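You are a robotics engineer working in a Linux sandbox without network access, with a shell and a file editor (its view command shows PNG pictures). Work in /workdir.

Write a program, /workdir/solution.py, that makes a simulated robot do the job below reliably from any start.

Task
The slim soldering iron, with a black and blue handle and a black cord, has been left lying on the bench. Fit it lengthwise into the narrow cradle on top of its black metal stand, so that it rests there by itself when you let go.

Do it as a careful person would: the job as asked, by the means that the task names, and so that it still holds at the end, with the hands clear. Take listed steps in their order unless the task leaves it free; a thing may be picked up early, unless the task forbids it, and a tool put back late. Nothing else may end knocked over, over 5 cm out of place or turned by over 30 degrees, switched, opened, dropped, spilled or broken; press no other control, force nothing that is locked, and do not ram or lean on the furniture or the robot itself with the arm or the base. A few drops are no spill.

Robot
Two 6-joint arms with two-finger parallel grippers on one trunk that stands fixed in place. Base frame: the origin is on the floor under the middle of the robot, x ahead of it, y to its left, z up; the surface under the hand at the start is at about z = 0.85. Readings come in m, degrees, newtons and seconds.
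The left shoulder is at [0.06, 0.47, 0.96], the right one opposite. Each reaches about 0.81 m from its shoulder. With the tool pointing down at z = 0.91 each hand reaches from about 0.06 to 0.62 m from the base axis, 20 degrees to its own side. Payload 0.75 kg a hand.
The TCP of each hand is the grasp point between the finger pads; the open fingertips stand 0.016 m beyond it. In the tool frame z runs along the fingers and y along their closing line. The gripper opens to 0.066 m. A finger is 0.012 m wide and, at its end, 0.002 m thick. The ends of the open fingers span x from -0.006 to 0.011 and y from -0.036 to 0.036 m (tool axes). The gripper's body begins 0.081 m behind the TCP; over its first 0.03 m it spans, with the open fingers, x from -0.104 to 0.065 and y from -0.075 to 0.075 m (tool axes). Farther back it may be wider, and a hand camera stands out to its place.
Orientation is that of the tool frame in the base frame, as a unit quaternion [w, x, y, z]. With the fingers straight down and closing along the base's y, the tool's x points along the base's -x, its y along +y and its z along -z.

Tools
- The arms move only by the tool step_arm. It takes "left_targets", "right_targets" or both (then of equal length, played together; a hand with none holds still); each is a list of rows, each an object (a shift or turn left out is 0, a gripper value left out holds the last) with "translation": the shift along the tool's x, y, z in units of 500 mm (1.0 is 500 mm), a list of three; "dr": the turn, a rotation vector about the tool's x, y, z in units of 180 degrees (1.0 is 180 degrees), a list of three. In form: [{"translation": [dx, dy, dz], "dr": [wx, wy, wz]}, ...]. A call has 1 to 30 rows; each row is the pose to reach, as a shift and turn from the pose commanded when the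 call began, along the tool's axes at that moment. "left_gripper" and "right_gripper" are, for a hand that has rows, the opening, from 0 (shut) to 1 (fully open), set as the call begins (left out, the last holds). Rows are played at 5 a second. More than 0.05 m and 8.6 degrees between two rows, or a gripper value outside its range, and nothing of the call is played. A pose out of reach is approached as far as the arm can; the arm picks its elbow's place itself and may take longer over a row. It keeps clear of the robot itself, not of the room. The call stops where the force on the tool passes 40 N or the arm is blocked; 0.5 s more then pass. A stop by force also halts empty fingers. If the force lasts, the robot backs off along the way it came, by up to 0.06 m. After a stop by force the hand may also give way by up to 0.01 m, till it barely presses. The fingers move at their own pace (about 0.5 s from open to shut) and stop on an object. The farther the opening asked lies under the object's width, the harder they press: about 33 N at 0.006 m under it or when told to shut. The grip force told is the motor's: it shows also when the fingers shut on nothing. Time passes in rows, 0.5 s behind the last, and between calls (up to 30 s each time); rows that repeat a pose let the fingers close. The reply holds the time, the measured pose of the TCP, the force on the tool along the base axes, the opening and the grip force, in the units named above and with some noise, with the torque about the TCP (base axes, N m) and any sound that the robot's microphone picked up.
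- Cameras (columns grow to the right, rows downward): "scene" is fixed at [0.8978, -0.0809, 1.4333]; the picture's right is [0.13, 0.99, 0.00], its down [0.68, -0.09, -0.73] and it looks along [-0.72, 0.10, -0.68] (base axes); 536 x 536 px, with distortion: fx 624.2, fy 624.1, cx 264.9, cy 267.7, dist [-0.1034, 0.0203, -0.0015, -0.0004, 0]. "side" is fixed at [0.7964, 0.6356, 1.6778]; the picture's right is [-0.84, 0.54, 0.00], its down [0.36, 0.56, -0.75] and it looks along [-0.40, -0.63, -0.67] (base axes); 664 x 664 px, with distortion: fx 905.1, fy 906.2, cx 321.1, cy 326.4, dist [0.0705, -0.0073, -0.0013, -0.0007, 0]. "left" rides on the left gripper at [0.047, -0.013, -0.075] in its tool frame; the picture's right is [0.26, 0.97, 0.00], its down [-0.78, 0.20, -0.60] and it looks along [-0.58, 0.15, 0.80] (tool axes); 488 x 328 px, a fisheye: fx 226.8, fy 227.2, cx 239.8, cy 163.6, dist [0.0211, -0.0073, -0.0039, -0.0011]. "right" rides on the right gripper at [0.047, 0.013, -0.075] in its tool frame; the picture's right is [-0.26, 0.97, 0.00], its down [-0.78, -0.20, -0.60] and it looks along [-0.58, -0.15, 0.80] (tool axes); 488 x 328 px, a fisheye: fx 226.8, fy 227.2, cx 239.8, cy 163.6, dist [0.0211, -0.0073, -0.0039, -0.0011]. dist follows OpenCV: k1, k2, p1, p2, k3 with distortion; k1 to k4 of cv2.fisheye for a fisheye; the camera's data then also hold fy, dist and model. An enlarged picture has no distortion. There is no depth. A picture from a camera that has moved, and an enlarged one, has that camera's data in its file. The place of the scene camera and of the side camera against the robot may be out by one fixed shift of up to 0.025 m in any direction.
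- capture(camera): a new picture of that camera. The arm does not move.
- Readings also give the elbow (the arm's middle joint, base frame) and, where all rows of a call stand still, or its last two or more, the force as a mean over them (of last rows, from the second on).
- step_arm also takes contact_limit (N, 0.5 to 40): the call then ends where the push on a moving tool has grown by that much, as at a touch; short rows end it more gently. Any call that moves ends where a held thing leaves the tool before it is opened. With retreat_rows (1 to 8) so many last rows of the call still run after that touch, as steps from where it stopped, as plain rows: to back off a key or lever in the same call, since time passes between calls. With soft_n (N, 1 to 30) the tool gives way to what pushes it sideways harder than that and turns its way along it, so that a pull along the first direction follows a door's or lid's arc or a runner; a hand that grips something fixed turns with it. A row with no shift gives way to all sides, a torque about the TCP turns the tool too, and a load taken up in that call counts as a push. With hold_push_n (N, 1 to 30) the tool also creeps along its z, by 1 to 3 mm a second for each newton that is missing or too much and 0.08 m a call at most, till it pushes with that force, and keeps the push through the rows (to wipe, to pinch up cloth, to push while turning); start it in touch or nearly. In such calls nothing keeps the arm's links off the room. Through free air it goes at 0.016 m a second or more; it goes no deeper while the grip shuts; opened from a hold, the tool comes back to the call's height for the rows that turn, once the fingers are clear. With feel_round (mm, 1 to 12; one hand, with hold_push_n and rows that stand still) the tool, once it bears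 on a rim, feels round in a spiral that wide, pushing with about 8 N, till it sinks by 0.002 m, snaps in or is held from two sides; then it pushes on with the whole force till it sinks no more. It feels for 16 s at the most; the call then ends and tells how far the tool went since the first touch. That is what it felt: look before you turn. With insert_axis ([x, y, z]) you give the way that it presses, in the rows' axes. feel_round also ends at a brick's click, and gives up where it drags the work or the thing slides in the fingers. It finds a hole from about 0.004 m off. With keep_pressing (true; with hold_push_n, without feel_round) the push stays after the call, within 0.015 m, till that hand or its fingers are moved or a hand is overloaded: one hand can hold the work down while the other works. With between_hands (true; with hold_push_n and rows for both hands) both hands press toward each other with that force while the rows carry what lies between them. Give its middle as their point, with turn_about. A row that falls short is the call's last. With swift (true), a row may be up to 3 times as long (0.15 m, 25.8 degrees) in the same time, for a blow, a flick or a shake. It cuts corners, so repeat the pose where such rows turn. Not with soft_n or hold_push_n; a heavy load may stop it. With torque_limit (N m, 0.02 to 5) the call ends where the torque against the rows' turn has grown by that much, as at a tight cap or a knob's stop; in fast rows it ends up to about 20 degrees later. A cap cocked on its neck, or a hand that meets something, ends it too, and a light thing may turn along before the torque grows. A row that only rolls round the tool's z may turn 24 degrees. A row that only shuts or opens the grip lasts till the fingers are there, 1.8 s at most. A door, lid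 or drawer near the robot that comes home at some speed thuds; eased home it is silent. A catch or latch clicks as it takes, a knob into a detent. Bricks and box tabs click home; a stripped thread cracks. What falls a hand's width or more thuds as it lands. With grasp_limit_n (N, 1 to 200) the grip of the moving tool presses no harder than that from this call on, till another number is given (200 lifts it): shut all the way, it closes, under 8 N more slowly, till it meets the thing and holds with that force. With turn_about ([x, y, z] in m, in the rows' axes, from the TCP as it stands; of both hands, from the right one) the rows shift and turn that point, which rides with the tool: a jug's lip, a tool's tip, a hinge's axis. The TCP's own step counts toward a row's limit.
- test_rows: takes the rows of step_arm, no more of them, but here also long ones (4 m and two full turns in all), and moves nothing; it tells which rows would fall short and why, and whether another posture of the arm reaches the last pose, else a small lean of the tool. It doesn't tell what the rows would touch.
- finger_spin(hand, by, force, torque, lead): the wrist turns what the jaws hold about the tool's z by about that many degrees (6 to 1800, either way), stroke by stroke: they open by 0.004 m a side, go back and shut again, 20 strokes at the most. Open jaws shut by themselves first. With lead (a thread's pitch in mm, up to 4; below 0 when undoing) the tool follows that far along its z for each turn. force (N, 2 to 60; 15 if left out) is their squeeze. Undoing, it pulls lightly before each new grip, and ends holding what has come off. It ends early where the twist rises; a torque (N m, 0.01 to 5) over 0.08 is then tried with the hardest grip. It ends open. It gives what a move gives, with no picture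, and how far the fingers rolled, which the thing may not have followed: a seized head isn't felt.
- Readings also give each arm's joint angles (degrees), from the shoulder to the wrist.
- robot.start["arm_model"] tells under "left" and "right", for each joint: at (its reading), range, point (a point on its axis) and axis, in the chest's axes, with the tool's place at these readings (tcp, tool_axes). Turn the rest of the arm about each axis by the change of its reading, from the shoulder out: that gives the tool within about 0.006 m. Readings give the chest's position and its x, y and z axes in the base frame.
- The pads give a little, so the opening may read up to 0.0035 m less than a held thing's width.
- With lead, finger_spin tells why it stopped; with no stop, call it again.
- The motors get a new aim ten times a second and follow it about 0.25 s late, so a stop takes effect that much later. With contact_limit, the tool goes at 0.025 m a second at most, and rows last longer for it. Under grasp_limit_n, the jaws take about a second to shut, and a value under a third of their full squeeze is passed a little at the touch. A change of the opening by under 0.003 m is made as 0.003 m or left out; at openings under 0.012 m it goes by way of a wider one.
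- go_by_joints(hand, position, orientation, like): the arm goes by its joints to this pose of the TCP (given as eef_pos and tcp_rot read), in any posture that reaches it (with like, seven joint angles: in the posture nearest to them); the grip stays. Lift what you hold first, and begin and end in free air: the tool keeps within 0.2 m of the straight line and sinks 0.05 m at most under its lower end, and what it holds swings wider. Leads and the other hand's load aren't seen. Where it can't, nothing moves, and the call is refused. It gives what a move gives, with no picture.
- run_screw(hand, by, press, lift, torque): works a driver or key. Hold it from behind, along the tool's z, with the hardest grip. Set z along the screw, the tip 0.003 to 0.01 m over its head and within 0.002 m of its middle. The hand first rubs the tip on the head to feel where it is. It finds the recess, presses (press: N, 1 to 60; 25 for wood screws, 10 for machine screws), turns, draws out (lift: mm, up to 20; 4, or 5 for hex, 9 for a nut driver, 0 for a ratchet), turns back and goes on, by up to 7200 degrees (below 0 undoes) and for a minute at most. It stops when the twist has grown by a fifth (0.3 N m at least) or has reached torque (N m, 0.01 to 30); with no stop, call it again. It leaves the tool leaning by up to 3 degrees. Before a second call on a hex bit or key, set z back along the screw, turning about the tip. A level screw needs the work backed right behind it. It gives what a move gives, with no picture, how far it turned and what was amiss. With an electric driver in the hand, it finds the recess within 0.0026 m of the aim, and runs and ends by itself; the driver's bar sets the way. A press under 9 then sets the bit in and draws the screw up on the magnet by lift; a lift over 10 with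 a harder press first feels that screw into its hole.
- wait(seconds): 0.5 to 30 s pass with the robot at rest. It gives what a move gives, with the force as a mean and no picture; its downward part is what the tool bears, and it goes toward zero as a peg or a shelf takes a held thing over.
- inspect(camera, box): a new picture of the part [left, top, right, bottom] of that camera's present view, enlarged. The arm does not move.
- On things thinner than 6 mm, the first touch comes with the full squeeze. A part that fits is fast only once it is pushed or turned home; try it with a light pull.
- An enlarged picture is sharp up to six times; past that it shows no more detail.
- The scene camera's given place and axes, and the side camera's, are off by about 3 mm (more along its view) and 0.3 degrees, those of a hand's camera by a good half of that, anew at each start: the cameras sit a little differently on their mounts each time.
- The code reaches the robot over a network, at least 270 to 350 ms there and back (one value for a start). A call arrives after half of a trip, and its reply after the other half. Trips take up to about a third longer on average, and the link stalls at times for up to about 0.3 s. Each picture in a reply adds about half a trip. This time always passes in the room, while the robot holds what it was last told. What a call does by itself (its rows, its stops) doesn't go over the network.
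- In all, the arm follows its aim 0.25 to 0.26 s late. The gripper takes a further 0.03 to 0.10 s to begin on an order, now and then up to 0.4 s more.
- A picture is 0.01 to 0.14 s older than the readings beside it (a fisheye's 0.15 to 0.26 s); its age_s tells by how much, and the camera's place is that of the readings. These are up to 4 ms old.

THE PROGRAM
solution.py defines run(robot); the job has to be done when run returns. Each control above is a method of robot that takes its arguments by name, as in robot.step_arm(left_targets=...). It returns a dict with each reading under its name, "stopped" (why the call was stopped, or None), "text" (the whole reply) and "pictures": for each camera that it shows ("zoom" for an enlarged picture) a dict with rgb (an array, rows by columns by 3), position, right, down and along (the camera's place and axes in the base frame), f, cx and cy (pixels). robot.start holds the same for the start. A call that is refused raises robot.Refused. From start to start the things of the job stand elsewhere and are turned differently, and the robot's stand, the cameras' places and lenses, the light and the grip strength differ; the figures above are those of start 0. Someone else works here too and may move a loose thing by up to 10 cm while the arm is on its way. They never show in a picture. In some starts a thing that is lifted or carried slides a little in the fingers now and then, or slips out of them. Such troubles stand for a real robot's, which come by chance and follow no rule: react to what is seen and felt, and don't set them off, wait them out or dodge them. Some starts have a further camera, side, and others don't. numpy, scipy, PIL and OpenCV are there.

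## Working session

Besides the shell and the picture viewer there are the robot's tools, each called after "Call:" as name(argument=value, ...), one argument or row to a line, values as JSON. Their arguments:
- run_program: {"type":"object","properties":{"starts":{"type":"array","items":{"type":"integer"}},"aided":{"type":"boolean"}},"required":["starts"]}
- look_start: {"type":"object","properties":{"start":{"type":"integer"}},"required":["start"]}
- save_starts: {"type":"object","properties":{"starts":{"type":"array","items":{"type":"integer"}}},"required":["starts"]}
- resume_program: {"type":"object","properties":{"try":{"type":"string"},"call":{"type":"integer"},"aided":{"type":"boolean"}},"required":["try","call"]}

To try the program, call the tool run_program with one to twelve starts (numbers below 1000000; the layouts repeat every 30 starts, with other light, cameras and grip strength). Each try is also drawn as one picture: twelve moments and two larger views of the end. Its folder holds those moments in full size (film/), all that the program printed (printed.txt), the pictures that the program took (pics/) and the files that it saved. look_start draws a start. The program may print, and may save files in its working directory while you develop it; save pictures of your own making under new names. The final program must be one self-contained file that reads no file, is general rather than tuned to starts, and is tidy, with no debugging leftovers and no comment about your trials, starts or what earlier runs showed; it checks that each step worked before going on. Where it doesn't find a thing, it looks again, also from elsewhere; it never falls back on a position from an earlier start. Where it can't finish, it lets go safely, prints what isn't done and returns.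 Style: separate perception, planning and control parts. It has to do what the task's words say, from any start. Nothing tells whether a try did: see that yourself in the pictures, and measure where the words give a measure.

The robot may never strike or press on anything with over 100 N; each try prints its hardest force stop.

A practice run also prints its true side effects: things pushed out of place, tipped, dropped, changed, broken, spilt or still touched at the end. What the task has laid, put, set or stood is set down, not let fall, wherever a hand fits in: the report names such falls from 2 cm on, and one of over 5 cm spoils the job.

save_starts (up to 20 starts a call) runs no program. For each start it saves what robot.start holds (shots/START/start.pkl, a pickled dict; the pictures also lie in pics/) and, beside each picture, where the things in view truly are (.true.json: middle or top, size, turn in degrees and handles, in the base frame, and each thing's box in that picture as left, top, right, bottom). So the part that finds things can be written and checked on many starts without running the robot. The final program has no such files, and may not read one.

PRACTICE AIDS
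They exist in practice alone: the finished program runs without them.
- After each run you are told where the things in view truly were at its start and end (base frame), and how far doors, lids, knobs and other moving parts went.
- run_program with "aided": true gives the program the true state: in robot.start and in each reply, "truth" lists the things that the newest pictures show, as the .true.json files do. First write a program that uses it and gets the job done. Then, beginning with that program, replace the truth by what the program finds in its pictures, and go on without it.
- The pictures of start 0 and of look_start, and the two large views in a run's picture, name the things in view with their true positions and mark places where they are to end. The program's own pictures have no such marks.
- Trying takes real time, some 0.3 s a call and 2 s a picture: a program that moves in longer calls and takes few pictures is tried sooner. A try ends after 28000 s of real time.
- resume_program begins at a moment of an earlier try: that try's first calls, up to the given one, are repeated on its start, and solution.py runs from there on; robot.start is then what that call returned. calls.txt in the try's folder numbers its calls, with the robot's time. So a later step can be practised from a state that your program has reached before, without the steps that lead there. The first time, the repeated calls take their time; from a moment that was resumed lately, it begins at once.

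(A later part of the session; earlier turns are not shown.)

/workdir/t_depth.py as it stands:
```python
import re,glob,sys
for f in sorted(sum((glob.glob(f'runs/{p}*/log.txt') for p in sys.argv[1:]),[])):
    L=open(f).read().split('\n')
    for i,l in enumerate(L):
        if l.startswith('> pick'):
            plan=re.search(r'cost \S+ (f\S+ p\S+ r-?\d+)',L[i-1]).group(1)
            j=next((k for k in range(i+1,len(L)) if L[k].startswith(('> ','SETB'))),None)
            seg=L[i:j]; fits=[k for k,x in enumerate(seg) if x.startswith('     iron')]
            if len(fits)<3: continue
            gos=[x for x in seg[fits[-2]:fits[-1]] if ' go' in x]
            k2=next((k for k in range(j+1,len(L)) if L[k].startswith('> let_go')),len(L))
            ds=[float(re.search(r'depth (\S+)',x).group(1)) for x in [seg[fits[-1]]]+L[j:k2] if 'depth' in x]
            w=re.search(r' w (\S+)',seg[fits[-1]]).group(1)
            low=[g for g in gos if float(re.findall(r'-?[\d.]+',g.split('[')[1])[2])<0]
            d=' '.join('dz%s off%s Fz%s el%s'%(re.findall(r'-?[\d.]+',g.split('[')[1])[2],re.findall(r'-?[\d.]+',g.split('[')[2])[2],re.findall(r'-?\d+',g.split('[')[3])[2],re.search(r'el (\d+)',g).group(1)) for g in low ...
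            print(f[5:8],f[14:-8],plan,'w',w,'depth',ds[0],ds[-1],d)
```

Call:
run_program(
  starts=[100,101,98,92,106,109,111,114],
  aided=true,
)

```text
start 100: the program ran to its end; ended at 278 s after 166 calls; force stops 0; side effects: none; picture: runs/034_start100/film.png
truly, at the start (base frame, m): soldering iron middle [0.447, 0.029, 0.859], turned -170.0 degrees; iron cradle top [0.48, -0.136, 0.886], turned -90.0 degrees; scrap tin middle [0.35, 0.3, 0.87], turned -90.0 degrees; iron stand middle [0.48, -0.167, 0.876], turned -90.0 degrees; new carbon filter middle [0.39, -0.438, 0.856], turned 0.0 degrees; probe cable middle [0.638, -0.278, 0.852]; iron cord middle [0.723, 0.057, 0.874]; flux brush middle [0.648, -0.41, 0.86], turned 0.0 degrees; oscilloscope probe middle [0.726, -0.21, 0.855], turned 0.0 degrees; pliers middle [0.631, -0.473, 0.858], turned 0.0 degrees; circuit board middle [0.717, 0.256, 0.863], turned -90.0 degrees
truly, at the end (base frame, m): soldering iron middle [0.482, -0.147, 0.896], turned -100.0 degrees; iron cradle top [0.484, -0.135, 0.886], turned -97.0 degrees; scrap tin middle [0.35, 0.3, 0.87], turned -90.0 degrees; new carbon filter middle [0.39, -0.438, 0.856], turned 0.0 degrees; iron stand middle [0.48, -0.165, 0.876], turned -97.0 degrees; board power switch middle [0.616, 0.333, 0.873], slid to 0.0 (shut 0.0, open 0.005); pliers middle [0.631, -0.473, 0.858], turned 0.0 degrees; probe cable middle [0.638, -0.278, 0.852]; reset button middle [0.615, 0.183, 0.867], slid to -0.0 (shut 0.0, open 0.002); cross screwdriver middle [0.64, -0.525, 0.865], turned 0.0 degrees
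truly, parts that move: board power switch slides from 0 (shut) to 5 (open) mm: 0 at the start, 0 to 0 on the way, 0 at the end; reset button slides from 0 (shut) to 2 (open) mm: -0 at the start, -0 to -0 on the way, -0 at the end
FAULT slide
Starting over: the iron cannot be put there as it is held.
The iron rests in its cradle.

start 101: the program ran to its end; ended at 234 s after 116 calls; force stops 0; side effects: none; picture: runs/034_start101/film.png
truly, at the start (base frame, m): soldering iron middle [0.606, 0.078, 0.859], turned 172.0 degrees; iron cradle top [0.53, -0.136, 0.886], turned -90.0 degrees; iron stand middle [0.53, -0.167, 0.876], turned -90.0 degrees; new carbon filter middle [0.44, -0.438, 0.856], turned 0.0 degrees; meter lead middle [0.66, 0.914, 0.854]
truly, at the end (base frame, m): soldering iron middle [0.533, -0.144, 0.894], turned -106.0 degrees; iron cradle top [0.536, -0.132, 0.886], turned -103.0 degrees; scrap tin middle [0.4, 0.3, 0.87], turned -90.0 degrees; new carbon filter middle [0.44, -0.438, 0.856], turned 0.0 degrees; iron stand middle [0.529, -0.162, 0.876], turned -103.0 degrees; pulled capacitor middle [0.646, 0.368, 0.855], turned 105.0 degrees; board power switch middle [0.666, 0.333, 0.873], slid to 0.0 (shut 0.0, open 0.005); pulled capacitor middle [0.66, 0.399, 0.855], turned -56.0 degrees
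truly, parts that move: board power switch slides from 0 (shut) to 5 (open) mm: 0 at the start, 0 to 0 on the way, 0 at the end; reset button slides from 0 (shut) to 2 (open) mm: -0 at the start, -0 to -0 on the way, -0 at the end
FAULT drop0.8
Starting over: the hand was stopped (thing left).
The iron rests in its cradle.

start 98: the program ran to its end; ended at 193 s after 118 calls; force stops 0; side effects: none; picture: runs/034_start98/film.png
truly, at the start (base frame, m): soldering iron middle [0.514, 0.014, 0.859], turned -145.0 degrees; iron cradle top [0.53, -0.136, 0.886], turned -90.0 degrees; iron stand middle [0.53, -0.167, 0.876], turned -90.0 degrees; scrap tin middle [0.4, 0.3, 0.87], turned -90.0 degrees; new carbon filter middle [0.44, -0.438, 0.856], turned 0.0 degrees; probe cable middle [0.689, -0.278, 0.852]; oscilloscope probe middle [0.776, -0.21, 0.855], turned 0.0 degrees; flux brush middle [0.698, -0.41, 0.86], turned 0.0 degrees; pliers middle [0.681, -0.473, 0.858], turned 0.0 degrees
truly, at the end (base frame, m): soldering iron middle [0.534, -0.146, 0.896], turned -99.0 degrees; iron cradle top [0.536, -0.133, 0.886], turned -96.0 degrees; scrap tin middle [0.4, 0.3, 0.87], turned -90.0 degrees; new carbon filter middle [0.44, -0.438, 0.856], turned 0.0 degrees; iron stand middle [0.533, -0.164, 0.876], turned -96.0 degrees; pulled capacitor middle [0.646, 0.368, 0.855], turned 105.0 degrees; pulled capacitor middle [0.66, 0.399, 0.855], turned -56.0 degrees
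FAULT standlate 0.06
The iron rests in its cradle.

start 92: the program ran to its end; ended at 114 s after 76 calls; force stops 0; side effects: none; picture: runs/034_start92/film.png
truly, at the start (base frame, m): soldering iron middle [0.558, -0.062, 0.859], turned -102.0 degrees; iron cradle top [0.48, -0.086, 0.886], turned -90.0 degrees; iron stand middle [0.48, -0.117, 0.876], turned -90.0 degrees; new carbon filter middle [0.39, -0.388, 0.856], turned 0.0 degrees; scrap tin middle [0.35, 0.35, 0.87], turned -90.0 degrees; probe cable middle [0.639, -0.228, 0.852]; iron cord middle [0.723, 0.131, 0.868]; oscilloscope probe middle [0.726, -0.16, 0.855], turned 0.0 degrees; flux brush middle [0.648, -0.36, 0.86], turned 0.0 degrees; pliers middle [0.631, -0.423, 0.858], turned 0.0 degrees; soldering mat middle [0.752, 0.021, 0.852], turned -90.0 degrees
truly, at the end (base frame, m): soldering iron middle [0.481, -0.098, 0.894], turned -94.0 degrees; iron cradle top [0.482, -0.085, 0.886], turned -92.0 degrees; scrap tin middle [0.35, 0.35, 0.87], turned -90.0 degrees; new carbon filter middle [0.39, -0.388, 0.856], turned 0.0 degrees; iron stand middle [0.481, -0.116, 0.876], turned -92.0 degrees; pliers middle [0.631, -0.423, 0.858], turned 0.0 degrees; cross screwdriver middle [0.64, -0.475, 0.865], turned 0.0 degrees; probe cable middle [0.639, -0.228, 0.852]
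FAULT iron 0.095
The iron rests in its cradle.

start 106: the program ran to its end; ended at 148 s after 97 calls; force stops 0; side effects: none; picture: runs/034_start106/film.png
truly, at the start (base frame, m): soldering iron middle [0.433, -0.029, 0.859], turned -159.0 degrees; iron cradle top [0.48, -0.136, 0.886], turned -90.0 degrees; iron stand middle [0.48, -0.167, 0.876], turned -90.0 degrees; scrap tin middle [0.35, 0.3, 0.87], turned -90.0 degrees; new carbon filter middle [0.39, -0.438, 0.856], turned 0.0 degrees; probe cable middle [0.638, -0.278, 0.852]
truly, at the end (base frame, m): soldering iron middle [0.481, -0.148, 0.894], turned -94.0 degrees; iron cradle top [0.481, -0.135, 0.886], turned -91.0 degrees; scrap tin middle [0.35, 0.3, 0.87], turned -90.0 degrees; new carbon filter middle [0.39, -0.438, 0.856], turned 0.0 degrees; iron stand middle [0.481, -0.166, 0.876], turned -91.0 degrees; probe cable middle [0.638, -0.278, 0.852]; pliers middle [0.631, -0.473, 0.858], turned 0.0 degrees
truly, parts that move: board power switch slides from 0 (shut) to 5 (open) mm: 0 at the start, 0 to 0 on the way, 0 at the end
FAULT drop0.5
Starting over: the hand was stopped (thing left).
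The iron rests in its cradle.

start 109: the program ran to its end; ended at 165 s after 93 calls; force stops 1, the hardest at 40 N; side effects: none; picture: runs/034_start109/film.png
truly, at the start (base frame, m): soldering iron middle [0.511, 0.0, 0.859], turned 164.0 degrees; iron cradle top [0.53, -0.136, 0.886], turned -90.0 degrees; scrap tin middle [0.4, 0.3, 0.87], turned -90.0 degrees; iron stand middle [0.53, -0.167, 0.876], turned -90.0 degrees; new carbon filter middle [0.44, -0.438, 0.856], turned 0.0 degrees; reset button middle [0.665, 0.183, 0.867], slid to -0.0 (shut 0.0, open 0.002)
truly, at the end (base frame, m): soldering iron middle [0.53, -0.148, 0.894], turned -93.0 degrees; iron cradle top [0.531, -0.136, 0.886], turned -91.0 degrees; scrap tin middle [0.4, 0.3, 0.87], turned -90.0 degrees; new carbon filter middle [0.44, -0.438, 0.856], turned 0.0 degrees; iron stand middle [0.531, -0.166, 0.876], turned -91.0 degrees; pulled capacitor middle [0.646, 0.368, 0.855], turned 105.0 degrees; board power switch middle [0.666, 0.333, 0.873], slid to 0.0 (shut 0.0, open 0.005); pulled capacitor middle [0.66, 0.399, 0.855], turned -56.0 degrees
truly, parts that move: reset button slides from 0 (shut) to 2 (open) mm: -0 at the start, -0 to -0 on the way, -0 at the end; board power switch slides from 0 (shut) to 5 (open) mm: 0 at the start, 0 to 0 on the way, 0 at the end
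FAULT stand 0.031
Starting over: the left hand was stopped (stopped in row 1 (left hand): the force on the tool passed its limit at 40 N (the readings are from after the stop); the commanded pose is now the measured one).
The iron rests in its cradle.

start 111: the program ran to its end; ended at 134 s after 67 calls; force stops 0; side effects: none; picture: runs/034_start111/film.png
truly, at the start (base frame, m): soldering iron middle [0.584, -0.098, 0.859], turned 73.0 degrees; iron cradle top [0.48, -0.136, 0.886], turned -90.0 degrees; iron stand middle [0.48, -0.167, 0.876], turned -90.0 degrees; new carbon filter middle [0.39, -0.438, 0.856], turned 0.0 degrees; scrap tin middle [0.35, 0.3, 0.87], turned -90.0 degrees; probe cable middle [0.638, -0.278, 0.852]; flux brush middle [0.648, -0.41, 0.86], turned 0.0 degrees; oscilloscope probe middle [0.726, -0.21, 0.855], turned 0.0 degrees; pliers middle [0.631, -0.473, 0.858], turned 0.0 degrees; cross screwdriver middle [0.64, -0.525, 0.865], turned 0.0 degrees
truly, at the end (base frame, m): soldering iron middle [0.481, -0.151, 0.895], turned -88.0 degrees; iron cradle top [0.48, -0.136, 0.886], turned -90.0 degrees; scrap tin middle [0.35, 0.3, 0.87], turned -90.0 degrees; new carbon filter middle [0.39, -0.438, 0.856], turned 0.0 degrees; iron stand middle [0.481, -0.166, 0.876], turned -90.0 degrees; probe cable middle [0.638, -0.278, 0.852]; pliers middle [0.631, -0.473, 0.858], turned 0.0 degrees; flux brush middle [0.648, -0.41, 0.86], turned 0.0 degrees; cross screwdriver middle [0.64, -0.525, 0.865], turned 0.0 degrees
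truly, parts that move: soldering station switch turns from 0 (shut) to 24 (open) degrees: -0 at the start, -0 to -0 on the way, -0 at the end; reset button slides from 0 (shut) to 2 (open) mm: -0 at the start, -0 to -0 on the way, -0 at the end; board power switch slides from 0 (shut) to 5 (open) mm: 0 at the start, 0 to 0 on the way, 0 at the end
FAULT ironlate 0.028
Starting over: the right hand does not see the iron where it should be.
The iron rests in its cradle.

start 114: the program ran to its end; ended at 671 s after 370 calls; force stops 1, the hardest at 40 N; side effects: none; picture: runs/034_start114/film.png
truly, at the start (base frame, m): soldering iron middle [0.5, 0.146, 0.859], turned -109.0 degrees; iron cradle top [0.48, -0.036, 0.886], turned -90.0 degrees; iron stand middle [0.48, -0.067, 0.876], turned -90.0 degrees; scrap tin middle [0.35, 0.4, 0.87], turned -90.0 degrees; reset button middle [0.615, 0.283, 0.867], slid to -0.0 (shut 0.0, open 0.002); new carbon filter middle [0.39, -0.338, 0.856], turned 0.0 degrees; probe cable middle [0.638, -0.178, 0.852]; iron cord middle [0.722, 0.227, 0.88]; circuit board middle [0.717, 0.356, 0.863], turned -90.0 degrees; oscilloscope probe middle [0.726, -0.11, 0.855], turned 0.0 degrees; modulator box middle [0.705, 0.503, 0.864], turned -90.0 degrees; soldering mat middle [0.752, 0.071, 0.852], turned -90.0 degrees; flux brush middle [0.648, -0.31, 0.86], turned 0.0 degrees; pliers middle [0.631, -0.373, 0.858], turned 0.0 degrees
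truly, at the end (base frame, m): soldering iron middle [0.483, -0.047, 0.894], turned -96.0 degrees; iron cradle top [0.484, -0.035, 0.886], turned -94.0 degrees; scrap tin middle [0.35, 0.4, 0.87], turned -90.0 degrees; new carbon filter middle [0.39, -0.338, 0.856], turned 0.0 degrees; reset button middle [0.615, 0.283, 0.867], slid to -0.0 (shut 0.0, open 0.002); pliers middle [0.631, -0.373, 0.858], turned 0.0 degrees; board power switch middle [0.616, 0.433, 0.873], slid to 0.0 (shut 0.0, open 0.005); iron stand middle [0.482, -0.066, 0.876], turned -94.0 degrees; cross screwdriver middle [0.64, -0.425, 0.865], turned 0.0 degrees; flux brush middle [0.648, -0.31, 0.86], turned 0.0 degrees; probe cable middle [0.638, -0.178, 0.852]
truly, parts that move: reset button slides from 0 (shut) to 2 (open) mm: -0 at the start, -0 to -0 on the way, -0 at the end; board power switch slides from 0 (shut) to 5 (open) mm: 0 at the start, 0 to 0 on the way, 0 at the end
Starting over: the left hand was stopped (stopped in row 1 (left hand): the force on the tool passed its limit at 40 N (the readings are from after the stop); the commanded pose is now the measured one).
FAULT drop1.0
Starting over: the hand was stopped (thing left).
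The iron rests in its cradle.
```

```bash
cd /workdir && for s in 109 114; do echo == $s; grep -B9 -A3 "!! call" runs/034_start$s/log.txt | cut -c1-190; done; python3 summ.py 034_start114 034_start100 | cut -c1-150; python3 t_depth.py 034 | sort -k10 -n
```

```text
== 109
       l go1 [ 12.5 -11.7 -19.6] 3.8 off [ 1.3 -1.6  4.2] 0.4 F[-17  17   1] el 61 wr 41
 fit18 c25 t42 sc.ir=0.89/0.15 si.ir=0.66/0.94 le.ir=0.95/0.20
     iron [536.9  -2.3 858.2] y164.0 t-0.5 err [ 5.  -3.3  3.2][ 2.8 -0.7  3.2] w 27.9 station -26.4 y 0.4 depth -40.0 pitch 36.0 skew -0.1 dd 0.0 TRUE [526.4  -4.4 859.3] y164.0 t-1.0
       l go1 [ 16.8  -7.4 -16.5] 0.2 off [-0.3  0.8 -2.1] 0.3 F[-20  21   0] el 54 wr 39
 fit19 c29 t47 sc.ir=0.79/0.00 si.ir=0.52/0.93 le.ir=0.96/0.00
     iron [537.   -2.4 858.2] y163.9 t-0.6 err [ 6.1 -2.1  2.3][ 2.9 -0.8  3.1] w 27.9 station -30.5 y -1.4 depth -15.8 pitch 36.1 skew -0.1 dd 0.0 TRUE [526.4  -4.4 859.3] y164.0 t-1.0
       l go1 [ 3.6 -3.9 -3.4] 0.5 off [-0.3 -0.5 -0.3] 0.3 F[-17  19   1] el 52 wr 39
       l go1 [  0.3   0.5 -15.7] 0.3 off [ 1.8 -1.1  8. ] 0.7 F[ 5 -6 13] el 52 wr 40
       l go1 [ 0.  0. -7.] 0.0 off [ 0.9 -1.   7.1] 0.8 F[ 3 -7 18] el 53 wr 41
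  !! call 33 step_arm stopped in row 1 (left hand): the force on the tool passed its limit at 40 N (the readings are from after the stop); the commanded pose is now the measured one []
SETBACK the left hand was stopped (stopped in row 1 (left hand): the force on the tool passed its limit at 40 N (the readings are from after the stop); the commanded pose is now the measured
> recover c33
> let_go c33
== 114
 fit8 c22 t31 sc.ir=0.86/0.00 si.ir=0.92/0.88 le.ir=0.98/0.95
     iron [491.4 168.1 858.7] y-108.8 t-0.2 err [-11.1   6.9   5.8][-0.9  1.8  0.1] w 27.9 station 3.2 y -1.2 depth -30.7 pitch -19.8 skew 0.1 dd 0.0 TRUE [505.2 161.1 859.3] y-109.0 t-1.0
       l go1 [ -3.6 -13.2 -14.2] 0.6 off [ 0.2 -0.3  0.4] 0.3 F[1 1 6] el 68 wr 93
 fit9 c26 t36 sc.irx0.00/0.00 si.ir=0.90/0.90 le.ir=0.98/0.98
     iron [491.5 168.2 859. ] y-109.5 t-1.5 err [-11.1   7.3   4.9][-0.5  1.4 -0.4] w 27.9 station 11.4 y 0.2 depth -15.0 pitch -20.6 skew -0.0 dd 0.0 TRUE [505.2 161.1 859.3] y-109.0 t-1.0
       l go1 [-1.  -2.7 -6.8] 0.7 off [ 1.8 -0.8  1.7] 0.7 F[-8  6  3] el 68 wr 94
       l go1 [-1.8  0.8 -1.7] 0.7 off [-1.7  0.8 -2. ] 0.3 F[ 6 -3  0] el 68 wr 94
       l go1 [ 1.7 -0.8  2. ] 0.3 off [ 1.9 -1.   4.2] 0.5 F[ 8 -5  2] el 67 wr 94
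       l go1 [ -1.9   1.  -20.2] 0.5 off [-0.7 -0.4  3.3] 0.3 F[-5  4 12] el 69 wr 93
  !! call 32 step_arm stopped in row 1 (left hand): the force on the tool passed its limit at 40 N (the readings are from after the stop); the commanded pose is now the measured one []
SETBACK the left hand was stopped (stopped in row 1 (left hand): the force on the tool passed its limit at 40 N (the readings are from after the stop); the commanded pose is now the measured
> recover c32
> let_go c32
== 034_start114 The iron rests in its cradle. calls 370
   P left 1.2 f1 p-20 r0 False
   P left 1.4 f1 p-20 r-0 False
      !! call 32 step_arm stopped in row 1 (left hand): the force on the tool passed its limit at 40 N (the readings are from after the stop); the com
    SETBACK the left hand was stopped (stopped in row 1 (left hand): the force on the tool passed its limit at 40 N (the readings are from after the s
   P left 0.1 f1 p-4 r-0 [406.   45.  ] y-135.0 
    held w 13.9 station -22.7 y 0.7 depth 6.6 pitch -4.1 skew -0.3
   P left 0.4 f1 p-4 r5 [405.4  44.  ] y-135.0 
   P left 0.4 f1 p-8 r5 [405.4  43.9 ] y-135.0 
    held w 13.9 station -39.9 y 0.7 depth 2.9 pitch -9.4 skew 0.2
   P left 1.7 f1 p-20 r5 False
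    held w 10.3 station 7.3 y 0.4 depth 5.2 pitch -20.5 skew 0.5
    SETBACK the hand was stopped (thing left)
   P left 1.6 f1 p-32 r15 [405.8  43.  ] y-135.0 
   P left 1.7 f1 p-32 r15 [405.8  43.  ] y-135.0 
    held w 13.9 station -20.4 y 1.7 depth 0.7 pitch -32.2 skew -0.5
   P right 3.0 f1 p28 r10 False
   P right 0.9 f1 p32 r5 [405.   41.2 ] y-135.0 
    held w 10.3 station 11.3 y -1.3 depth 1.3 pitch 33.2 skew 0.2
   P left 0.5 f1 p-0 r10 [404.5  39.9 ] y-135.0 
   P left 0.5 f1 p-0 r10 [404.5  40.  ] y-135.0 
    held w 13.9 station -41.4 y 1.0 depth 3.9 pitch -0.1 skew 0.2
   P right 3.2 f1 p28 r10 False
   P right 3.6 f1 p28 r10 False
    held w 12.5 station -2.3 y -1.1 depth 2.8 pitch 28.2 skew -0.4
    rel seat -4.2 y[-0.   0.2] z[0.1 0.3]  TRUE -3.7 y[0.2 0.2] z0.7 st-91
    end al -3.9 y[-0.8  0.7] z[0.2 0. ] st -94 TRUE z 0.7
== 034_start100 The iron rests in its cradle. calls 166
   P left 0.6 f1 p28 r0 [433.2 -17.1 ] y180.0 
   P right 1.3 f1 p20 r-10 False
   P right 1.6 f1 p20 r-15 False
    held w 12.6 station -2.5 y -1.3 depth 4.2 pitch 21.6 skew -0.6
    SETBACK the iron cannot be put there as it is held
   P left 0.7 f1 p32 r5 [433.1 -17.3 ] y157.5 
   P left 0.6 f1 p32 r5 [433.1 -17.4 ] y157.5 
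    held w 13.7 station -22.2 y -1.0 depth 6.1 pitch 31.5 skew 0.8
   P right 0.1 f1 p8 r-0 False
   P right 0.2 f1 p12 r-0 False
    held w 11.5 station 0.1 y -1.9 depth 7.2 pitch 10.9 skew -0.4
    rel seat -4.7 y[0.  0.1] z[0.9 0.4]  TRUE -3.8 y[0. 0.] z0.7 st-90
    end al -3.4 y[-1.1  1. ] z[2.8 0.3] st -97 TRUE z 2.7
034 109 f1 p20 r-25 w 13.2 depth -3.9 -3.7 dz-11.5 off10.2 Fz10 el45 dz-9.2 off9.6 Fz11 el46
034 100 f1 p20 r-15 w 12.6 depth 4.2 3.2 dz-17.3 off5.5 Fz18 el52 dz-4.5 off4.6 Fz14 el52
034 101 f1 p40 r5 w 13.9 depth 4.2 3.3 dz-7.5 off4.1 Fz8 el44 dz-3.1 off3. Fz4 el46
034 100 f1 p32 r5 w 13.7 depth 6.1 5.1 dz-7.3 off-2.8 Fz0 el55 dz-13.2 off2.8 Fz10 el56
034 106 f1 p12 r10 w 12.2 depth 6.9 5.7 dz-5.7 off-3.1 Fz2 el62 dz-12.9 off2.9 Fz5 el62
034 100 f1 p12 r-0 w 11.5 depth 7.2 7.0 dz-9.6 off-1.2 Fz5 el58 dz-15.4 off3.5 Fz9 el59
034 106 f1 p12 r0 w 12.6 depth 7.5 7.5 dz-8.1 off-1.1 Fz2 el56 dz-14.9 off3.2 Fz3 el57
034 101 f1 p20 r-10 w 11.8 depth 9.1 8.4 dz-4.6 off-4.2 Fz0 el49 dz-11.8 off0.4 Fz12 el49
034 101 f1 p16 r-10 w 11.1 depth 9.2 9.2 dz-2.1 off-3.3 Fz1 el46 dz-23.1 off0.7 Fz6 el49Traceback (most recent call last):
  File "/workdir/t_depth.py", line 6, in <module>
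    plan=re.search(r'cost \S+ (f\S+ p\S+ r-?\d+)',L[i-1]).group(1)
         ^^^^^^^^^^^^^^^^^^^^^^^^^^^^^^^^^^^^^^^^^^^^^^^^^^^^^^
AttributeError: 'NoneType' object has no attribute 'group'
```

```bash
cd /workdir && diff -r src src_v2; cat build.sh; wc -l src/*
```

```text
diff -r src/d_control.py src_v2/d_control.py
302d301
<             arm.set_opening(17 * MM)    # a leaning hand sinks on as its lower finger comes in
diff -r src/x_exp.py src_v2/x_exp.py
1,36c1,29
< import os
< def next_fault():
<     q=open('/workdir/queue/faults').read().split()
<     for k,f in enumerate(q):
<         try: os.mkdir(f'/workdir/queue/taken{k}'); return k,f
<         except FileExistsError: pass
<     return 0,'none'
< _k,FAULT=next_fault(); _rng=np.random.default_rng(_k+int(time.time())); _done=[]
< if FAULT.endswith('-ns'): NO_SIDE=True; FAULT=FAULT[:-3]
< def fake_move(j,name,d):
<     a=_rng.uniform(0,7); j.eyes.things[name]=nudged(j.eyes.things[name],np.r_[d*np.cos(a),d*np.sin(a),0,0,0,_rng.normal()*.2]); P('FAULT',FAULT,d,a); print('FAULT',FAULT,round(d,3))
< def drop(arm):
<     held=arm.held; Arm.play(arm,[np.eye(4)]*3,.03); Arm.play(arm,[np.eye(4)]*5,0.); P('FAULT',FAULT); print('FAULT',FAULT)
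< def hook(name,fn):
<     g=getattr(Job,name)
<     def w(self,*a,**k):
<         if not _done and fn(self,*a)!='later': _done.append(1)
<         return g(self,*a,**k)
<     setattr(Job,name,w)
< if FAULT=='iron': hook('plan',lambda j,*a:fake_move(j,'iron',_rng.uniform(.03,.1)))
< if FAULT=='ironlate': hook('pick',lambda j,*a:fake_move(j,'iron',_rng.uniform(.02,.06)))
< if FAULT=='stand': hook('plan',lambda j,*a:fake_move(j,'stand',_rng.uniform(.03,.1)))
< if FAULT=='standlate': hook('seat',lambda j,*a:fake_move(j,'stand',_rng.uniform(.03,.1)))
< if FAULT=='slide':
<     def slide(j,arm):
<         p=pinch_frame(arm.held); arm.held=shifted(p@pitched(_rng.choice([-1,1])*20*DEG)@np.linalg.inv(p)@arm.held,arm.held[:3,0]*_rng.choice([-.012,.012])); print('FAULT slide')
<     hook('seat',slide)
< if FAULT.startswith('drop'):
<     share=float(FAULT[4:]); _f=Arm.follow
<     def f2(self,frames,*a,**k):
<         if not _done and self.held is not None and len(frames)>6 and _seating:
<             _done.append(1); _f(self,frames[:max(1,int(len(frames)*share))],*a,**k); drop(self); raise Setback('the hand was stopped (thing left)')
<         return _f(self,frames,*a,**k)
<     Arm.follow=f2; _seating=[]; _s=Job.seat
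<     def s2(self,arm): _seating.append(1); return _s(self,arm)
<     Job.seat=s2
---
> def smooth_turns(start,end,lead,first):
>     count = 1 + int(abs(end - start)[1] / (1.5 * DEG))
>     angles, commands = start, []
>     for moving in (first, ~first) * count:
>         commands += [angles + lead * moving * k for k in (0,.5,1)]
>         commands += [angles + (end - start) / count * moving * k + lead * moving for k in (.1,.3,.5,.7,.9,1,1)]
>         angles = angles + (end - start) / count * moving
>     return commands
> Arm.by_turns=staticmethod(smooth_turns)
> def follow1(self,frames,stride=0.02,opening=None):
>     self.play([self.kinematics.forward(angles)[0] for angles in self.commands(frames, stride)], opening)
> Arm.follow=follow1
> def run(robot):
>     robot=Spy(robot); j=Job(robot); arm=j.arms['right']
>     j.park(j.arms['left'])
>     R=turn(UP*0.85)@turn([0,-28*DEG,0])@FINGERS_DOWN
>     d=np.array([np.cos(.85),np.sin(.85),0]); s=arm.kinematics.shoulder*[1,1,0]
>     def at(r,z=0.95): return pose(R,s+d*r+UP*z)
>     arm.easy_bend=0; j.travel(arm,at(.62,.93))
>     for eb,st in ((0,.007),(0,.003),(0,.0012),(50,.007)):
>         o=''
>         for rep in range(4):
>             for r,z in ((.68,.90),(.65,.93)):
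>                 arm.easy_bend=eb*DEG if r<.66 else 0
>                 for k in range(6):
>                     try: arm.glide(at(r,z),st if r<.66 else .007); break
>                     except Setback as e: o+='S'+str(e).split('row ')[-1][:2].strip()+f"@{arm.state['right_joint angles'][3]:.0f} "
>                 o+=f"{'in' if r<.66 else 'out'}{arm.state['right_joint angles'][3]:.0f}:{np.linalg.norm(arm.state['right_ft_force']):.0f} "
>         print(eb,st,o)
#!/bin/bash
cd /workdir
if [ "$1" = final ]; then cat src/[a-e]_*.py > solution.py; else cat src/[a-e]_*.py src/z_dev.py > solution.py; fi
if [ "$1" = noside ]; then echo "NO_SIDE=True" >> solution.py; fi
python3 -m py_compile solution.py
  258 src/a_head.py
  610 src/b_perception.py
  257 src/c_planning.py
  446 src/d_control.py
   36 src/x_exp.py
   91 src/z_dev.py
 1698 total
```

```bash
cd /workdir && cat src/d_control.py
```

```text
# ======================================================================================
# Control
# ======================================================================================

class Setback(Exception):
    """A step did not work; the job goes on from a fresh look."""


class ForceStop(Setback):
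    """The robot stopped a move for the force that it read."""


class Arm:
    """One arm: its readings, how far they are out, and moves in the frames that perception uses."""
    FULL_OPENING = 0.066
    DEAD_BAND = np.array([0.26, 0.4, 0.8, 0.27, 0.45, 0.33]) * DEG
    SHOULDER = np.arange(6) == 1
    BAND_PER_REACH = 3.4 * DEG      # the shoulder's dead band grows with its load

    def __init__(self, robot, hand, state):
        self.robot, self.hand, self.state = robot, hand, state
        self.kinematics = Kinematics(robot.start, hand)
        self.lead = np.zeros(6)         # of each joint's command over its angle
        self.error = np.zeros(6)
        self.corrected_at = None        # the reading at which the error was last measured
        self.borrowed = False
        self.held = None                # the iron's frame in the tool frame
        self.depth_doubt = 0.0          # how well it is known how deep between the fingers it lies

    @property
    def reading(self):
        w, x, y, z = self.state[self.hand + "_tcp_rot"]
        return pose(Rotation.from_quat([x, y, z, w]).as_matrix(), self.state[self.hand + "_eef_pos"])

    @property
    def frame(self):
        return nudged(self.reading, self.error)

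    @property
    def angles(self):
        return np.array(self.state[self.hand + "_joint angles"])[self.kinematics.movable] * DEG

    @property
    def opening(self):
        return self.state[self.hand + "_gripper_width"]

    def doubt(self):
        """Deviations of shift and turn of frame; they grow with the way since the last correction."""
        if self.corrected_at is None:
            return (8 * MM if self.borrowed else 15 * MM), 3.5 * DEG
        step = step_between(self.corrected_at, self.reading)
        way = min(1.0, np.linalg.norm(step[:3]) / 0.25 + np.linalg.norm(step[3:]) / (60 * DEG))
        return (2 + 5 * way) * MM, (1 + 2 * way) * DEG

    def correct(self, frame):
        self.error, self.corrected_at = step_between(self.reading, frame), self.reading

    def borrow_error(self, other):
        """Until this hand has been measured, take the shift found for the other: it is mostly the cameras'."""
        if self.corrected_at is None:
            self.error[:3], self.borrowed = other.error[:3], True

    def feels_only_friction(self):
        """With the elbow nearly straight, the joints' friction reads as a level force as large as a blow's."""
        return self.kinematics.posture(self.reading)[0] < 60 * DEG and abs(self.state[self.hand + "_ft_force"][2]) < 16

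    def follow(self, frames, stride=0.02, opening=None):
        """Send the tool through frames; a move that friction has stopped is taken up again from there."""
        for tries_left in range(7, -1, -1):
            try:
                self.play([self.kinematics.forward(angles)[0] for angles in self.commands(frames, stride)], opening)
                break
            except ForceStop:
                if not (tries_left and self.feels_only_friction()):
                    raise
                frames = frames[np.argmin([np.linalg.norm(step_between(self.frame, frame)) for frame in frames]):]
                stride = max(stride, 0.02)
        miss = step_between(self.frame, frames[-1])
        if np.linalg.norm(miss[:3]) > 0.035 or np.linalg.norm(miss[3:]) > 8 * DEG:
            raise Setback(f"the {self.hand} hand fell short")

    def commands(self, frames, stride):
        """Joint commands that take the tool through frames, beginning with the present one.

        Friction leaves each joint a dead band, so its command runs ahead by half of that in the
        direction in which it is to turn.  The shoulder's band is wide: it is left at rest, with its
        command in the middle of the band, where the other joints can make the move.
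        """
        angles, aim, lead = self.angles, self.reading, self.lead
        commands = [angles + lead]
        for frame in frames:
            wanted = nudged(frame, -self.error)
            step = step_between(aim, self.kinematics.within_reach(wanted))
            end, rest = self.kinematics.solve(angles, step, ~self.SHOULDER)
            spared = len(frames) == 1 and np.linalg.norm(rest[:3]) < 0.3 * MM and np.linalg.norm(rest[3:]) < 0.7 * DEG
            if not spared:
                end, rest = self.kinematics.solve(angles, step, 1)
            reached = nudged(aim, step - rest)
            if (np.linalg.norm(step_between(reached, wanted)[:3]) > 0.02 or np.abs(end - angles).max() > 45 * DEG
                    or not self.kinematics.allows(end)):
                raise Setback(f"the {self.hand} arm cannot make the move")
            reach = np.linalg.norm((aim[:3, 3] - self.kinematics.shoulder)[:2])
            half_band = (self.DEAD_BAND + self.SHOULDER * self.BAND_PER_REACH * reach) / 2
            lead = np.where(np.abs(end - angles) > 0.06 * DEG, np.sign(end - angles) * half_band, lead)
            lead[self.SHOULDER & spared] = 0
            count = 1 + int(max(np.linalg.norm(step[:3]) / stride, np.linalg.norm(step[3:]) / (6 * DEG)))
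            shares = [0] * 2 * (len(commands) == 1) + list(range(1, count))
            shares += [count - 0.45, count - 0.12, count] if frame is frames[-1] else [count]
            commands += [angles + (end - angles) * share / count + lead for share in shares]
            angles, aim = end, reached
        self.lead = lead
        return commands

    def play(self, commands, opening=None):
        """Play commanded frames, of which the first is the present one."""
        rows = [commands[0]]
        for start, end in zip(commands[:-1], commands[1:]):
            step = step_between(start, end)
            count = 1 + int(max(np.linalg.norm(step[:3]) / 0.04, np.linalg.norm(step[3:]) / (8 * DEG)))
            rows += [nudged(start, step * (k + 1) / count) for k in range(count)]
        arguments = {} if opening is None else {self.hand + "_gripper": min(1.0, opening / self.FULL_OPENING)}
        for first in range(0, len(rows) - 1, 30):
            part = [np.linalg.inv(rows[first]) @ row for row in rows[first + 1:first + 31]]
            arguments[self.hand + "_targets"] = [{"translation": (row[:3, 3] / 0.5).tolist(),
                                                  "dr": (turn_of(row[:3, :3]) / np.pi).tolist()} for row in part]
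            try:
                self.state.update(self.robot.step_arm(**arguments))
            except self.robot.Refused as refusal:
                raise Setback(f"a move was refused ({refusal})") from refusal
            reason = self.state["stopped"]
            if reason:
                self.lead = np.zeros(6)
                raise (ForceStop if "force" in reason else Setback)(f"the {self.hand} hand was stopped ({reason})")

    def glide(self, frame, stride=0.006, opening=None):
        self.follow([frame], stride, opening)

    def settle(self, frame, tries=3):
        """Glide to a frame and correct what is left."""
        for _ in range(tries):
            step = step_between(self.frame, frame)
            if np.linalg.norm(step[:2]) < 1.0 * MM and abs(step[2]) < 3.5 * MM and np.linalg.norm(step[3:]) < 1.2 * DEG:
                break
            self.glide(frame)

    def lower(self, frame):
        """Come down to a frame at which the hand or its load touches, and press lightly."""
        self.glide(shifted(frame, -2 * MM * UP), 0.004)
        if self.frame[2, 3] > frame[2, 3] + 1.5 * MM:
            self.glide(shifted(self.frame, (frame[2, 3] - self.frame[2, 3] - 1 * MM) * UP), 0.004)

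    def withdraw(self, way):
        """Move off by a shift; a command that pressed on something first has to come back from beneath it."""
        goal = shifted(self.frame, way)
        for _ in range(3):
            if self.frame[2, 3] < goal[2, 3] - 8 * MM:
                self.glide(goal, 0.007)

    def set_opening(self, opening):
        self.play([np.eye(4)] * 5, opening)

    def grips_iron(self):
        return 7.5 * MM < self.opening < 17.5 * MM

    def carries_iron(self):
        return self.held is not None and self.grips_iron()


class Job:
    ROUNDS = 14
    LOOKOUTS = ((0.44, 0.12, 20), (0.34, 0.14, 0), (0.44, 0.30, 20))    # ahead, to the hand's side, lean in degrees

    def __init__(self, robot):
        state = dict(robot.start)
        self.arms = {hand: Arm(robot, hand, state) for hand in HANDS}
        self.eyes = Eyes(robot, self.arms)
        self.attempts = collections.Counter()
        self.pickup = None              # the tool's frame when it last took the iron up

    @property
    def iron(self):
        return self.eyes.things["iron"]

    @property
    def stand(self):
        return self.eyes.things["stand"]

    def do(self):
        """Gives None when the iron rests in the cradle, else what is left undone."""
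        for rounds_left in range(self.ROUNDS, -1, -1):
            for arm in self.arms.values():
                self.park(arm)
            missing = self.survey()
            if missing:
                return f"the {missing} was not found, so the iron has not been seen resting in the cradle"
            if is_seated(self.iron, self.stand, 11 * MM, 3 * MM):
                return None
            move = self.plan() if rounds_left else None
            if move is None:
                break
            try:
                self.carry_out(move)
            except Setback as setback:
                print(f"Starting over: {setback}.")
                self.attempts[move.kind] += 0.3
                self.recover(move.arm)
        return "the iron could not be brought to rest in the cradle"

    def plan(self, busy=None):
        """The next move; a hand that is already at the iron is preferred."""
        extra = collections.Counter({(hand, final): 0.6 for hand in HANDS for final in (False, True)
                                     if busy is not None and hand != busy.hand})
        return plan_move(self.arms.values(), self.iron, self.stand, self.eyes.bare_bench(), self.attempts + extra)

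    def survey(self):
        """Bring the places of stand and iron up to date; gives the name of one that cannot be found."""
        eyes = self.eyes
        fit = eyes.look(list(eyes.things)) if eyes.things else None
        lost = [name for name in SHAPES if fit is None or fit.quality(name) < Fit.SURE]
        for name in lost:
            if not (eyes.find_from_fixed_cameras(name) or self.search_with_hands(name)):
                return name
        if lost:
            eyes.align_cameras()
        return None

    def search_with_hands(self, name):
        for (ahead, aside, lean), arm in itertools.product(self.LOOKOUTS, self.arms.values()):
            place = [ahead, aside * np.sign(arm.kinematics.shoulder[1]), BENCH_Z + 0.17]
            with contextlib.suppress(Setback):
                self.travel(arm, pose(turn([0, -lean * DEG, 0]) @ FINGERS_DOWN, place), Arm.FULL_OPENING)
            found = self.eyes.find(name, self.eyes.view(arm.hand))
            self.park(arm)
            if found:
                return True
        return False

    def travel(self, arm, end, opening=None):
        path = plan_path(arm, end, self.eyes.things.get("stand"))
        arm.follow(path[:-2:2] + path[-2:], opening=opening)

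    def park(self, arm):
        """Take the hand back beside its shoulder, out of the other hand's and the cameras' way."""
        shoulder = arm.kinematics.shoulder
        place = np.array([shoulder[0] + 0.22, shoulder[1] * 0.72, BENCH_Z + 0.2])
        rest = pose(turn(UP * arm.kinematics.bearing(place)) @ FINGERS_DOWN, place)
        for _ in range(3):
            if apart(arm.frame, rest) > 0.05:
                with contextlib.suppress(Setback):
                    self.travel(arm, rest)

    def carry_out(self, move):
        """Go to the iron and plan anew there: things may have been moved, and a look tells the hand's true reach."""
        arm = move.arm
        self.travel(arm, self.grasp_tool(move, 75 * MM), Arm.FULL_OPENING)
        self.eyes.track(list(SHAPES))
        self.sight(arm, ["iron"])
        move = self.plan(arm)
        if move is None or move.arm is not arm:
            return
        self.attempts[move.kind] += 0.6
        self.pick(move)
        if move.goal is None:
            self.seat(arm)
            self.let_go(arm)
            self.level(arm)
        else:
            self.set_down(arm, [move.goal])
            self.let_go(arm)

    def sight(self, arm, names):
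        """Look at the things with the hand's camera and the fixed ones; the hand has to see the iron."""
        if arm.held is not None and not arm.grips_iron():
            raise Setback("the iron has left the fingers")
        fit = self.eyes.look(names, arm)
        if arm.hand not in fit.cameras_showing("iron"):
            raise Setback(f"the {arm.hand} hand does not see the iron where it should be")
        return fit

    def grasp_tool(self, move, back=0.0):
        tool = axis_frame(self.iron) @ move.grasp
        return shifted(tool, -back * tool[:3, 2])

    def pick(self, move):
        """Close in on the iron by sight, pinch it and lift it."""
        arm = move.arm
        step = step_between(arm.frame, self.grasp_tool(move, 75 * MM))
        if np.linalg.norm(step[:3]) > 40 * MM or np.linalg.norm(step[3:]) > 15 * DEG:
            self.travel(arm, self.grasp_tool(move, 75 * MM))
            self.sight(arm, ["iron"])
        arm.glide(self.grasp_tool(move, 42 * MM), 0.01, NEAR_OPENING)
        self.sight(arm, ["iron"])
        arm.settle(shifted(self.grasp_tool(move, 8 * MM), 14 * MM * UP))
        self.sight(arm, ["iron"])
        arm.settle(shifted(self.grasp_tool(move), 14 * MM * UP))
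        if self.iron[2, 3] > BENCH_Z + 20 * MM:
            arm.settle(self.grasp_tool(move), 2)
        else:
            arm.lower(self.grasp_tool(move))
            arm.set_opening(17 * MM)    # a leaning hand sinks on as its lower finger comes in
        arm.set_opening(0.0)
        if not arm.grips_iron():
            raise Setback("the fingers did not close on the iron")
        self.pickup, arm.held, arm.depth_doubt = arm.frame, np.linalg.inv(arm.frame) @ self.iron, 3 * MM
        arm.withdraw(32 * MM * UP)
        self.sight(arm, ["iron"])

    def release_plan(self, arm, goals):
        plan = plan_release(arm, goals, self.stand)
        if plan is None:
            raise Setback("the iron cannot be put there as it is held")
        return plan

    def set_down(self, arm, spots):
        """Lay the held iron on the bench at the easiest of some spots."""
        goal, tool = self.release_plan(arm, [(spot, apart(spot, self.iron) / 0.2) for spot in spots])
        self.travel(arm, shifted(tool, 52 * MM * UP))
        self.eyes.track(["stand"])
        if gap_to_stand(apply(goal, IRON_AXIS), self.stand).min() < 14 * MM:
            raise Setback("the stand has come into the way")
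        arm.glide(shifted(tool, 30 * MM * UP))
        self.sight(arm, ["iron"])
        tool = above_bench(self.release_plan(arm, [(goal, 0.0)])[1])
        arm.settle(shifted(tool, 14 * MM * UP), 2)
        arm.lower(tool)

    def sight_seat(self, arm):
        """Look at the held iron and the stand; True if that tells closely where one lies against the other."""
        fit = self.sight(arm, ["stand", "iron"])
        return bool(fit.cameras_showing("stand")) and fit.doubt("iron", "stand", self.iron).max() < 2.5 * MM

    def go_over_stand(self, arm):
        """Carry the iron over the cradle; if the stand is no longer there, find it again."""
        for _ in range(3):
            self.travel(arm, shifted(self.release_plan(arm, cradle_goals(self.stand))[1], 48 * MM * UP))
            if self.sight_seat(arm):
                return
            arm.corrected_at = None
            if self.eyes.track(["stand"]):
                self.travel(arm, shifted(self.pickup, 60 * MM * UP))
                if self.eyes.track(["stand"]):
                    break
        raise Setback("the stand is not where it was")

    def seat(self, arm):
        """Line the iron up over the notches by sight, and lower it till it lies in both with its collar hooked."""
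        self.go_over_stand(arm)
        goal, tool = self.release_plan(arm, cradle_goals(self.stand))
        clear = self.stand[:3, 0] * max(0.0, -1.5 * MM - seat_errors(goal, cradle_frame(self.stand))[0])
        arm.settle(shifted(tool, clear + 27 * MM * UP))
        pushes = 0
        for _ in range(14):
            if not self.sight_seat(arm):
                raise Setback("the stand is not where it was")
            goal = self.release_plan(arm, cradle_goals(self.stand))[0]
            tool = goal @ np.linalg.inv(axis_frame(self.iron)) @ arm.frame
            along, forks = seat_errors(self.iron, goal)
            height, aside = forks[:, 1].mean(), np.abs(forks[:, 0]).max()
            play = (1.2 + 1.3 * pushes) * MM
            if is_seated(self.iron, self.stand, play, play) and (along < 1 * MM or pushes == 3):
                return
            if height > 13 * MM:
                lined_up = (aside < 1.5 * MM and abs(along - np.linalg.norm(clear)) < 2.2 * MM
                            and np.ptp(forks[:, 1]) < 2 * MM)
                arm.glide(shifted(tool, clear + (7 if lined_up else 25) * MM * UP), 0.004)
            elif pushes < 3 and aside < 3 * MM and abs(along) < 7 * MM:
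                arm.glide(shifted(tool, -0.7 * MM * self.stand[:3, 0] - 1.5 * MM * UP), 0.003)
                pushes += 1
            else:
                arm.withdraw((27 * MM - height) * UP)
                pushes = 0
        raise Setback("the iron does not go into the notches")

    def level(self, arm):
        """If the cord has tipped the iron nose up, press it down and lift off so slowly that it does not swing."""
        def is_tipped():
            fit = self.eyes.look(["stand", "iron"], arm, 12 * DEG)
            return (arm.hand in fit.cameras_showing("stand") and fit.cameras_showing("iron")
                    and is_seated(self.iron, self.stand, 15 * MM, 4 * MM)
                    and not is_seated(self.iron, self.stand, 4 * MM, 4 * MM))

        def fingertips_at(height):
            spot = cradle_frame(self.stand, 4 * MM)[:3, 3] + height * UP
            return pose(arm.frame[:3, :3], spot - FINGERTIP * arm.frame[:3, 2])

        if is_tipped():
            arm.glide(fingertips_at(30 * MM), opening=4 * MM)
            if is_tipped():
                arm.settle(fingertips_at(22 * MM))
                arm.glide(fingertips_at(5.5 * MM), 0.002)
                arm.glide(fingertips_at(20 * MM), 0.0006)
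            arm.withdraw(-45 * MM * arm.frame[:3, 2])
            self.eyes.look(["stand", "iron"], arm, 12 * DEG)

    def let_go(self, arm):
        """Open the fingers a little and draw them out along their own length."""
        if arm.carries_iron():
            self.eyes.things["iron"] = arm.frame @ arm.held
        arm.held = None
        arm.set_opening(NEAR_OPENING)
        arm.withdraw(-30 * MM * arm.frame[:3, 2])
        arm.glide(shifted(arm.frame, -0.04 * arm.frame[:3, 2]), 0.012)

    def recover(self, arm):
        """After a setback: lay the iron down if it is still held, and free the hand."""
        for lay_down in (self.put_aside, self.put_back, self.put_back, self.put_straight_down):
            with contextlib.suppress(Setback):
                if arm.carries_iron():
                    lay_down(arm)
                break
        for _ in range(2):
            with contextlib.suppress(Setback):
                return self.let_go(arm)

    def put_aside(self, arm):
        if gap_to_stand(apply(arm.frame @ arm.held, IRON_AXIS), self.stand).min() < 20 * MM:
            arm.withdraw(30 * MM * UP)
        self.eyes.refresh_overviews()
        self.set_down(arm, list(parking_spots(self.stand, self.eyes.bare_bench())))

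    def put_back(self, arm):
        """Return the iron to where it was taken from, by the readings alone."""
        self.travel(arm, shifted(self.pickup, 30 * MM * UP))
        arm.lower(self.pickup)

    def put_straight_down(self, arm):
        points = apply(arm.frame, np.vstack([FINGER_POINTS, apply(arm.held, IRON_AXIS)]))
        drop = 0.0
        while points[:, 2].min() - drop > BENCH_Z and gap_to_stand(points - drop * UP, self.stand).min() > 0:
            drop += 2 * MM
        arm.lower(shifted(arm.frame, -drop * UP))


def run(robot):
    job = Job(robot)
    try:
        problem = job.do()
    except Exception as fault:
        problem = f"the iron has not been seen resting in the cradle, for a fault ended the job ({fault!r})"
        for arm in job.arms.values():
            if arm.carries_iron():
                job.recover(arm)
            job.park(arm)
    print("The iron rests in its cradle." if problem is None else f"Not done: {problem}.")
```

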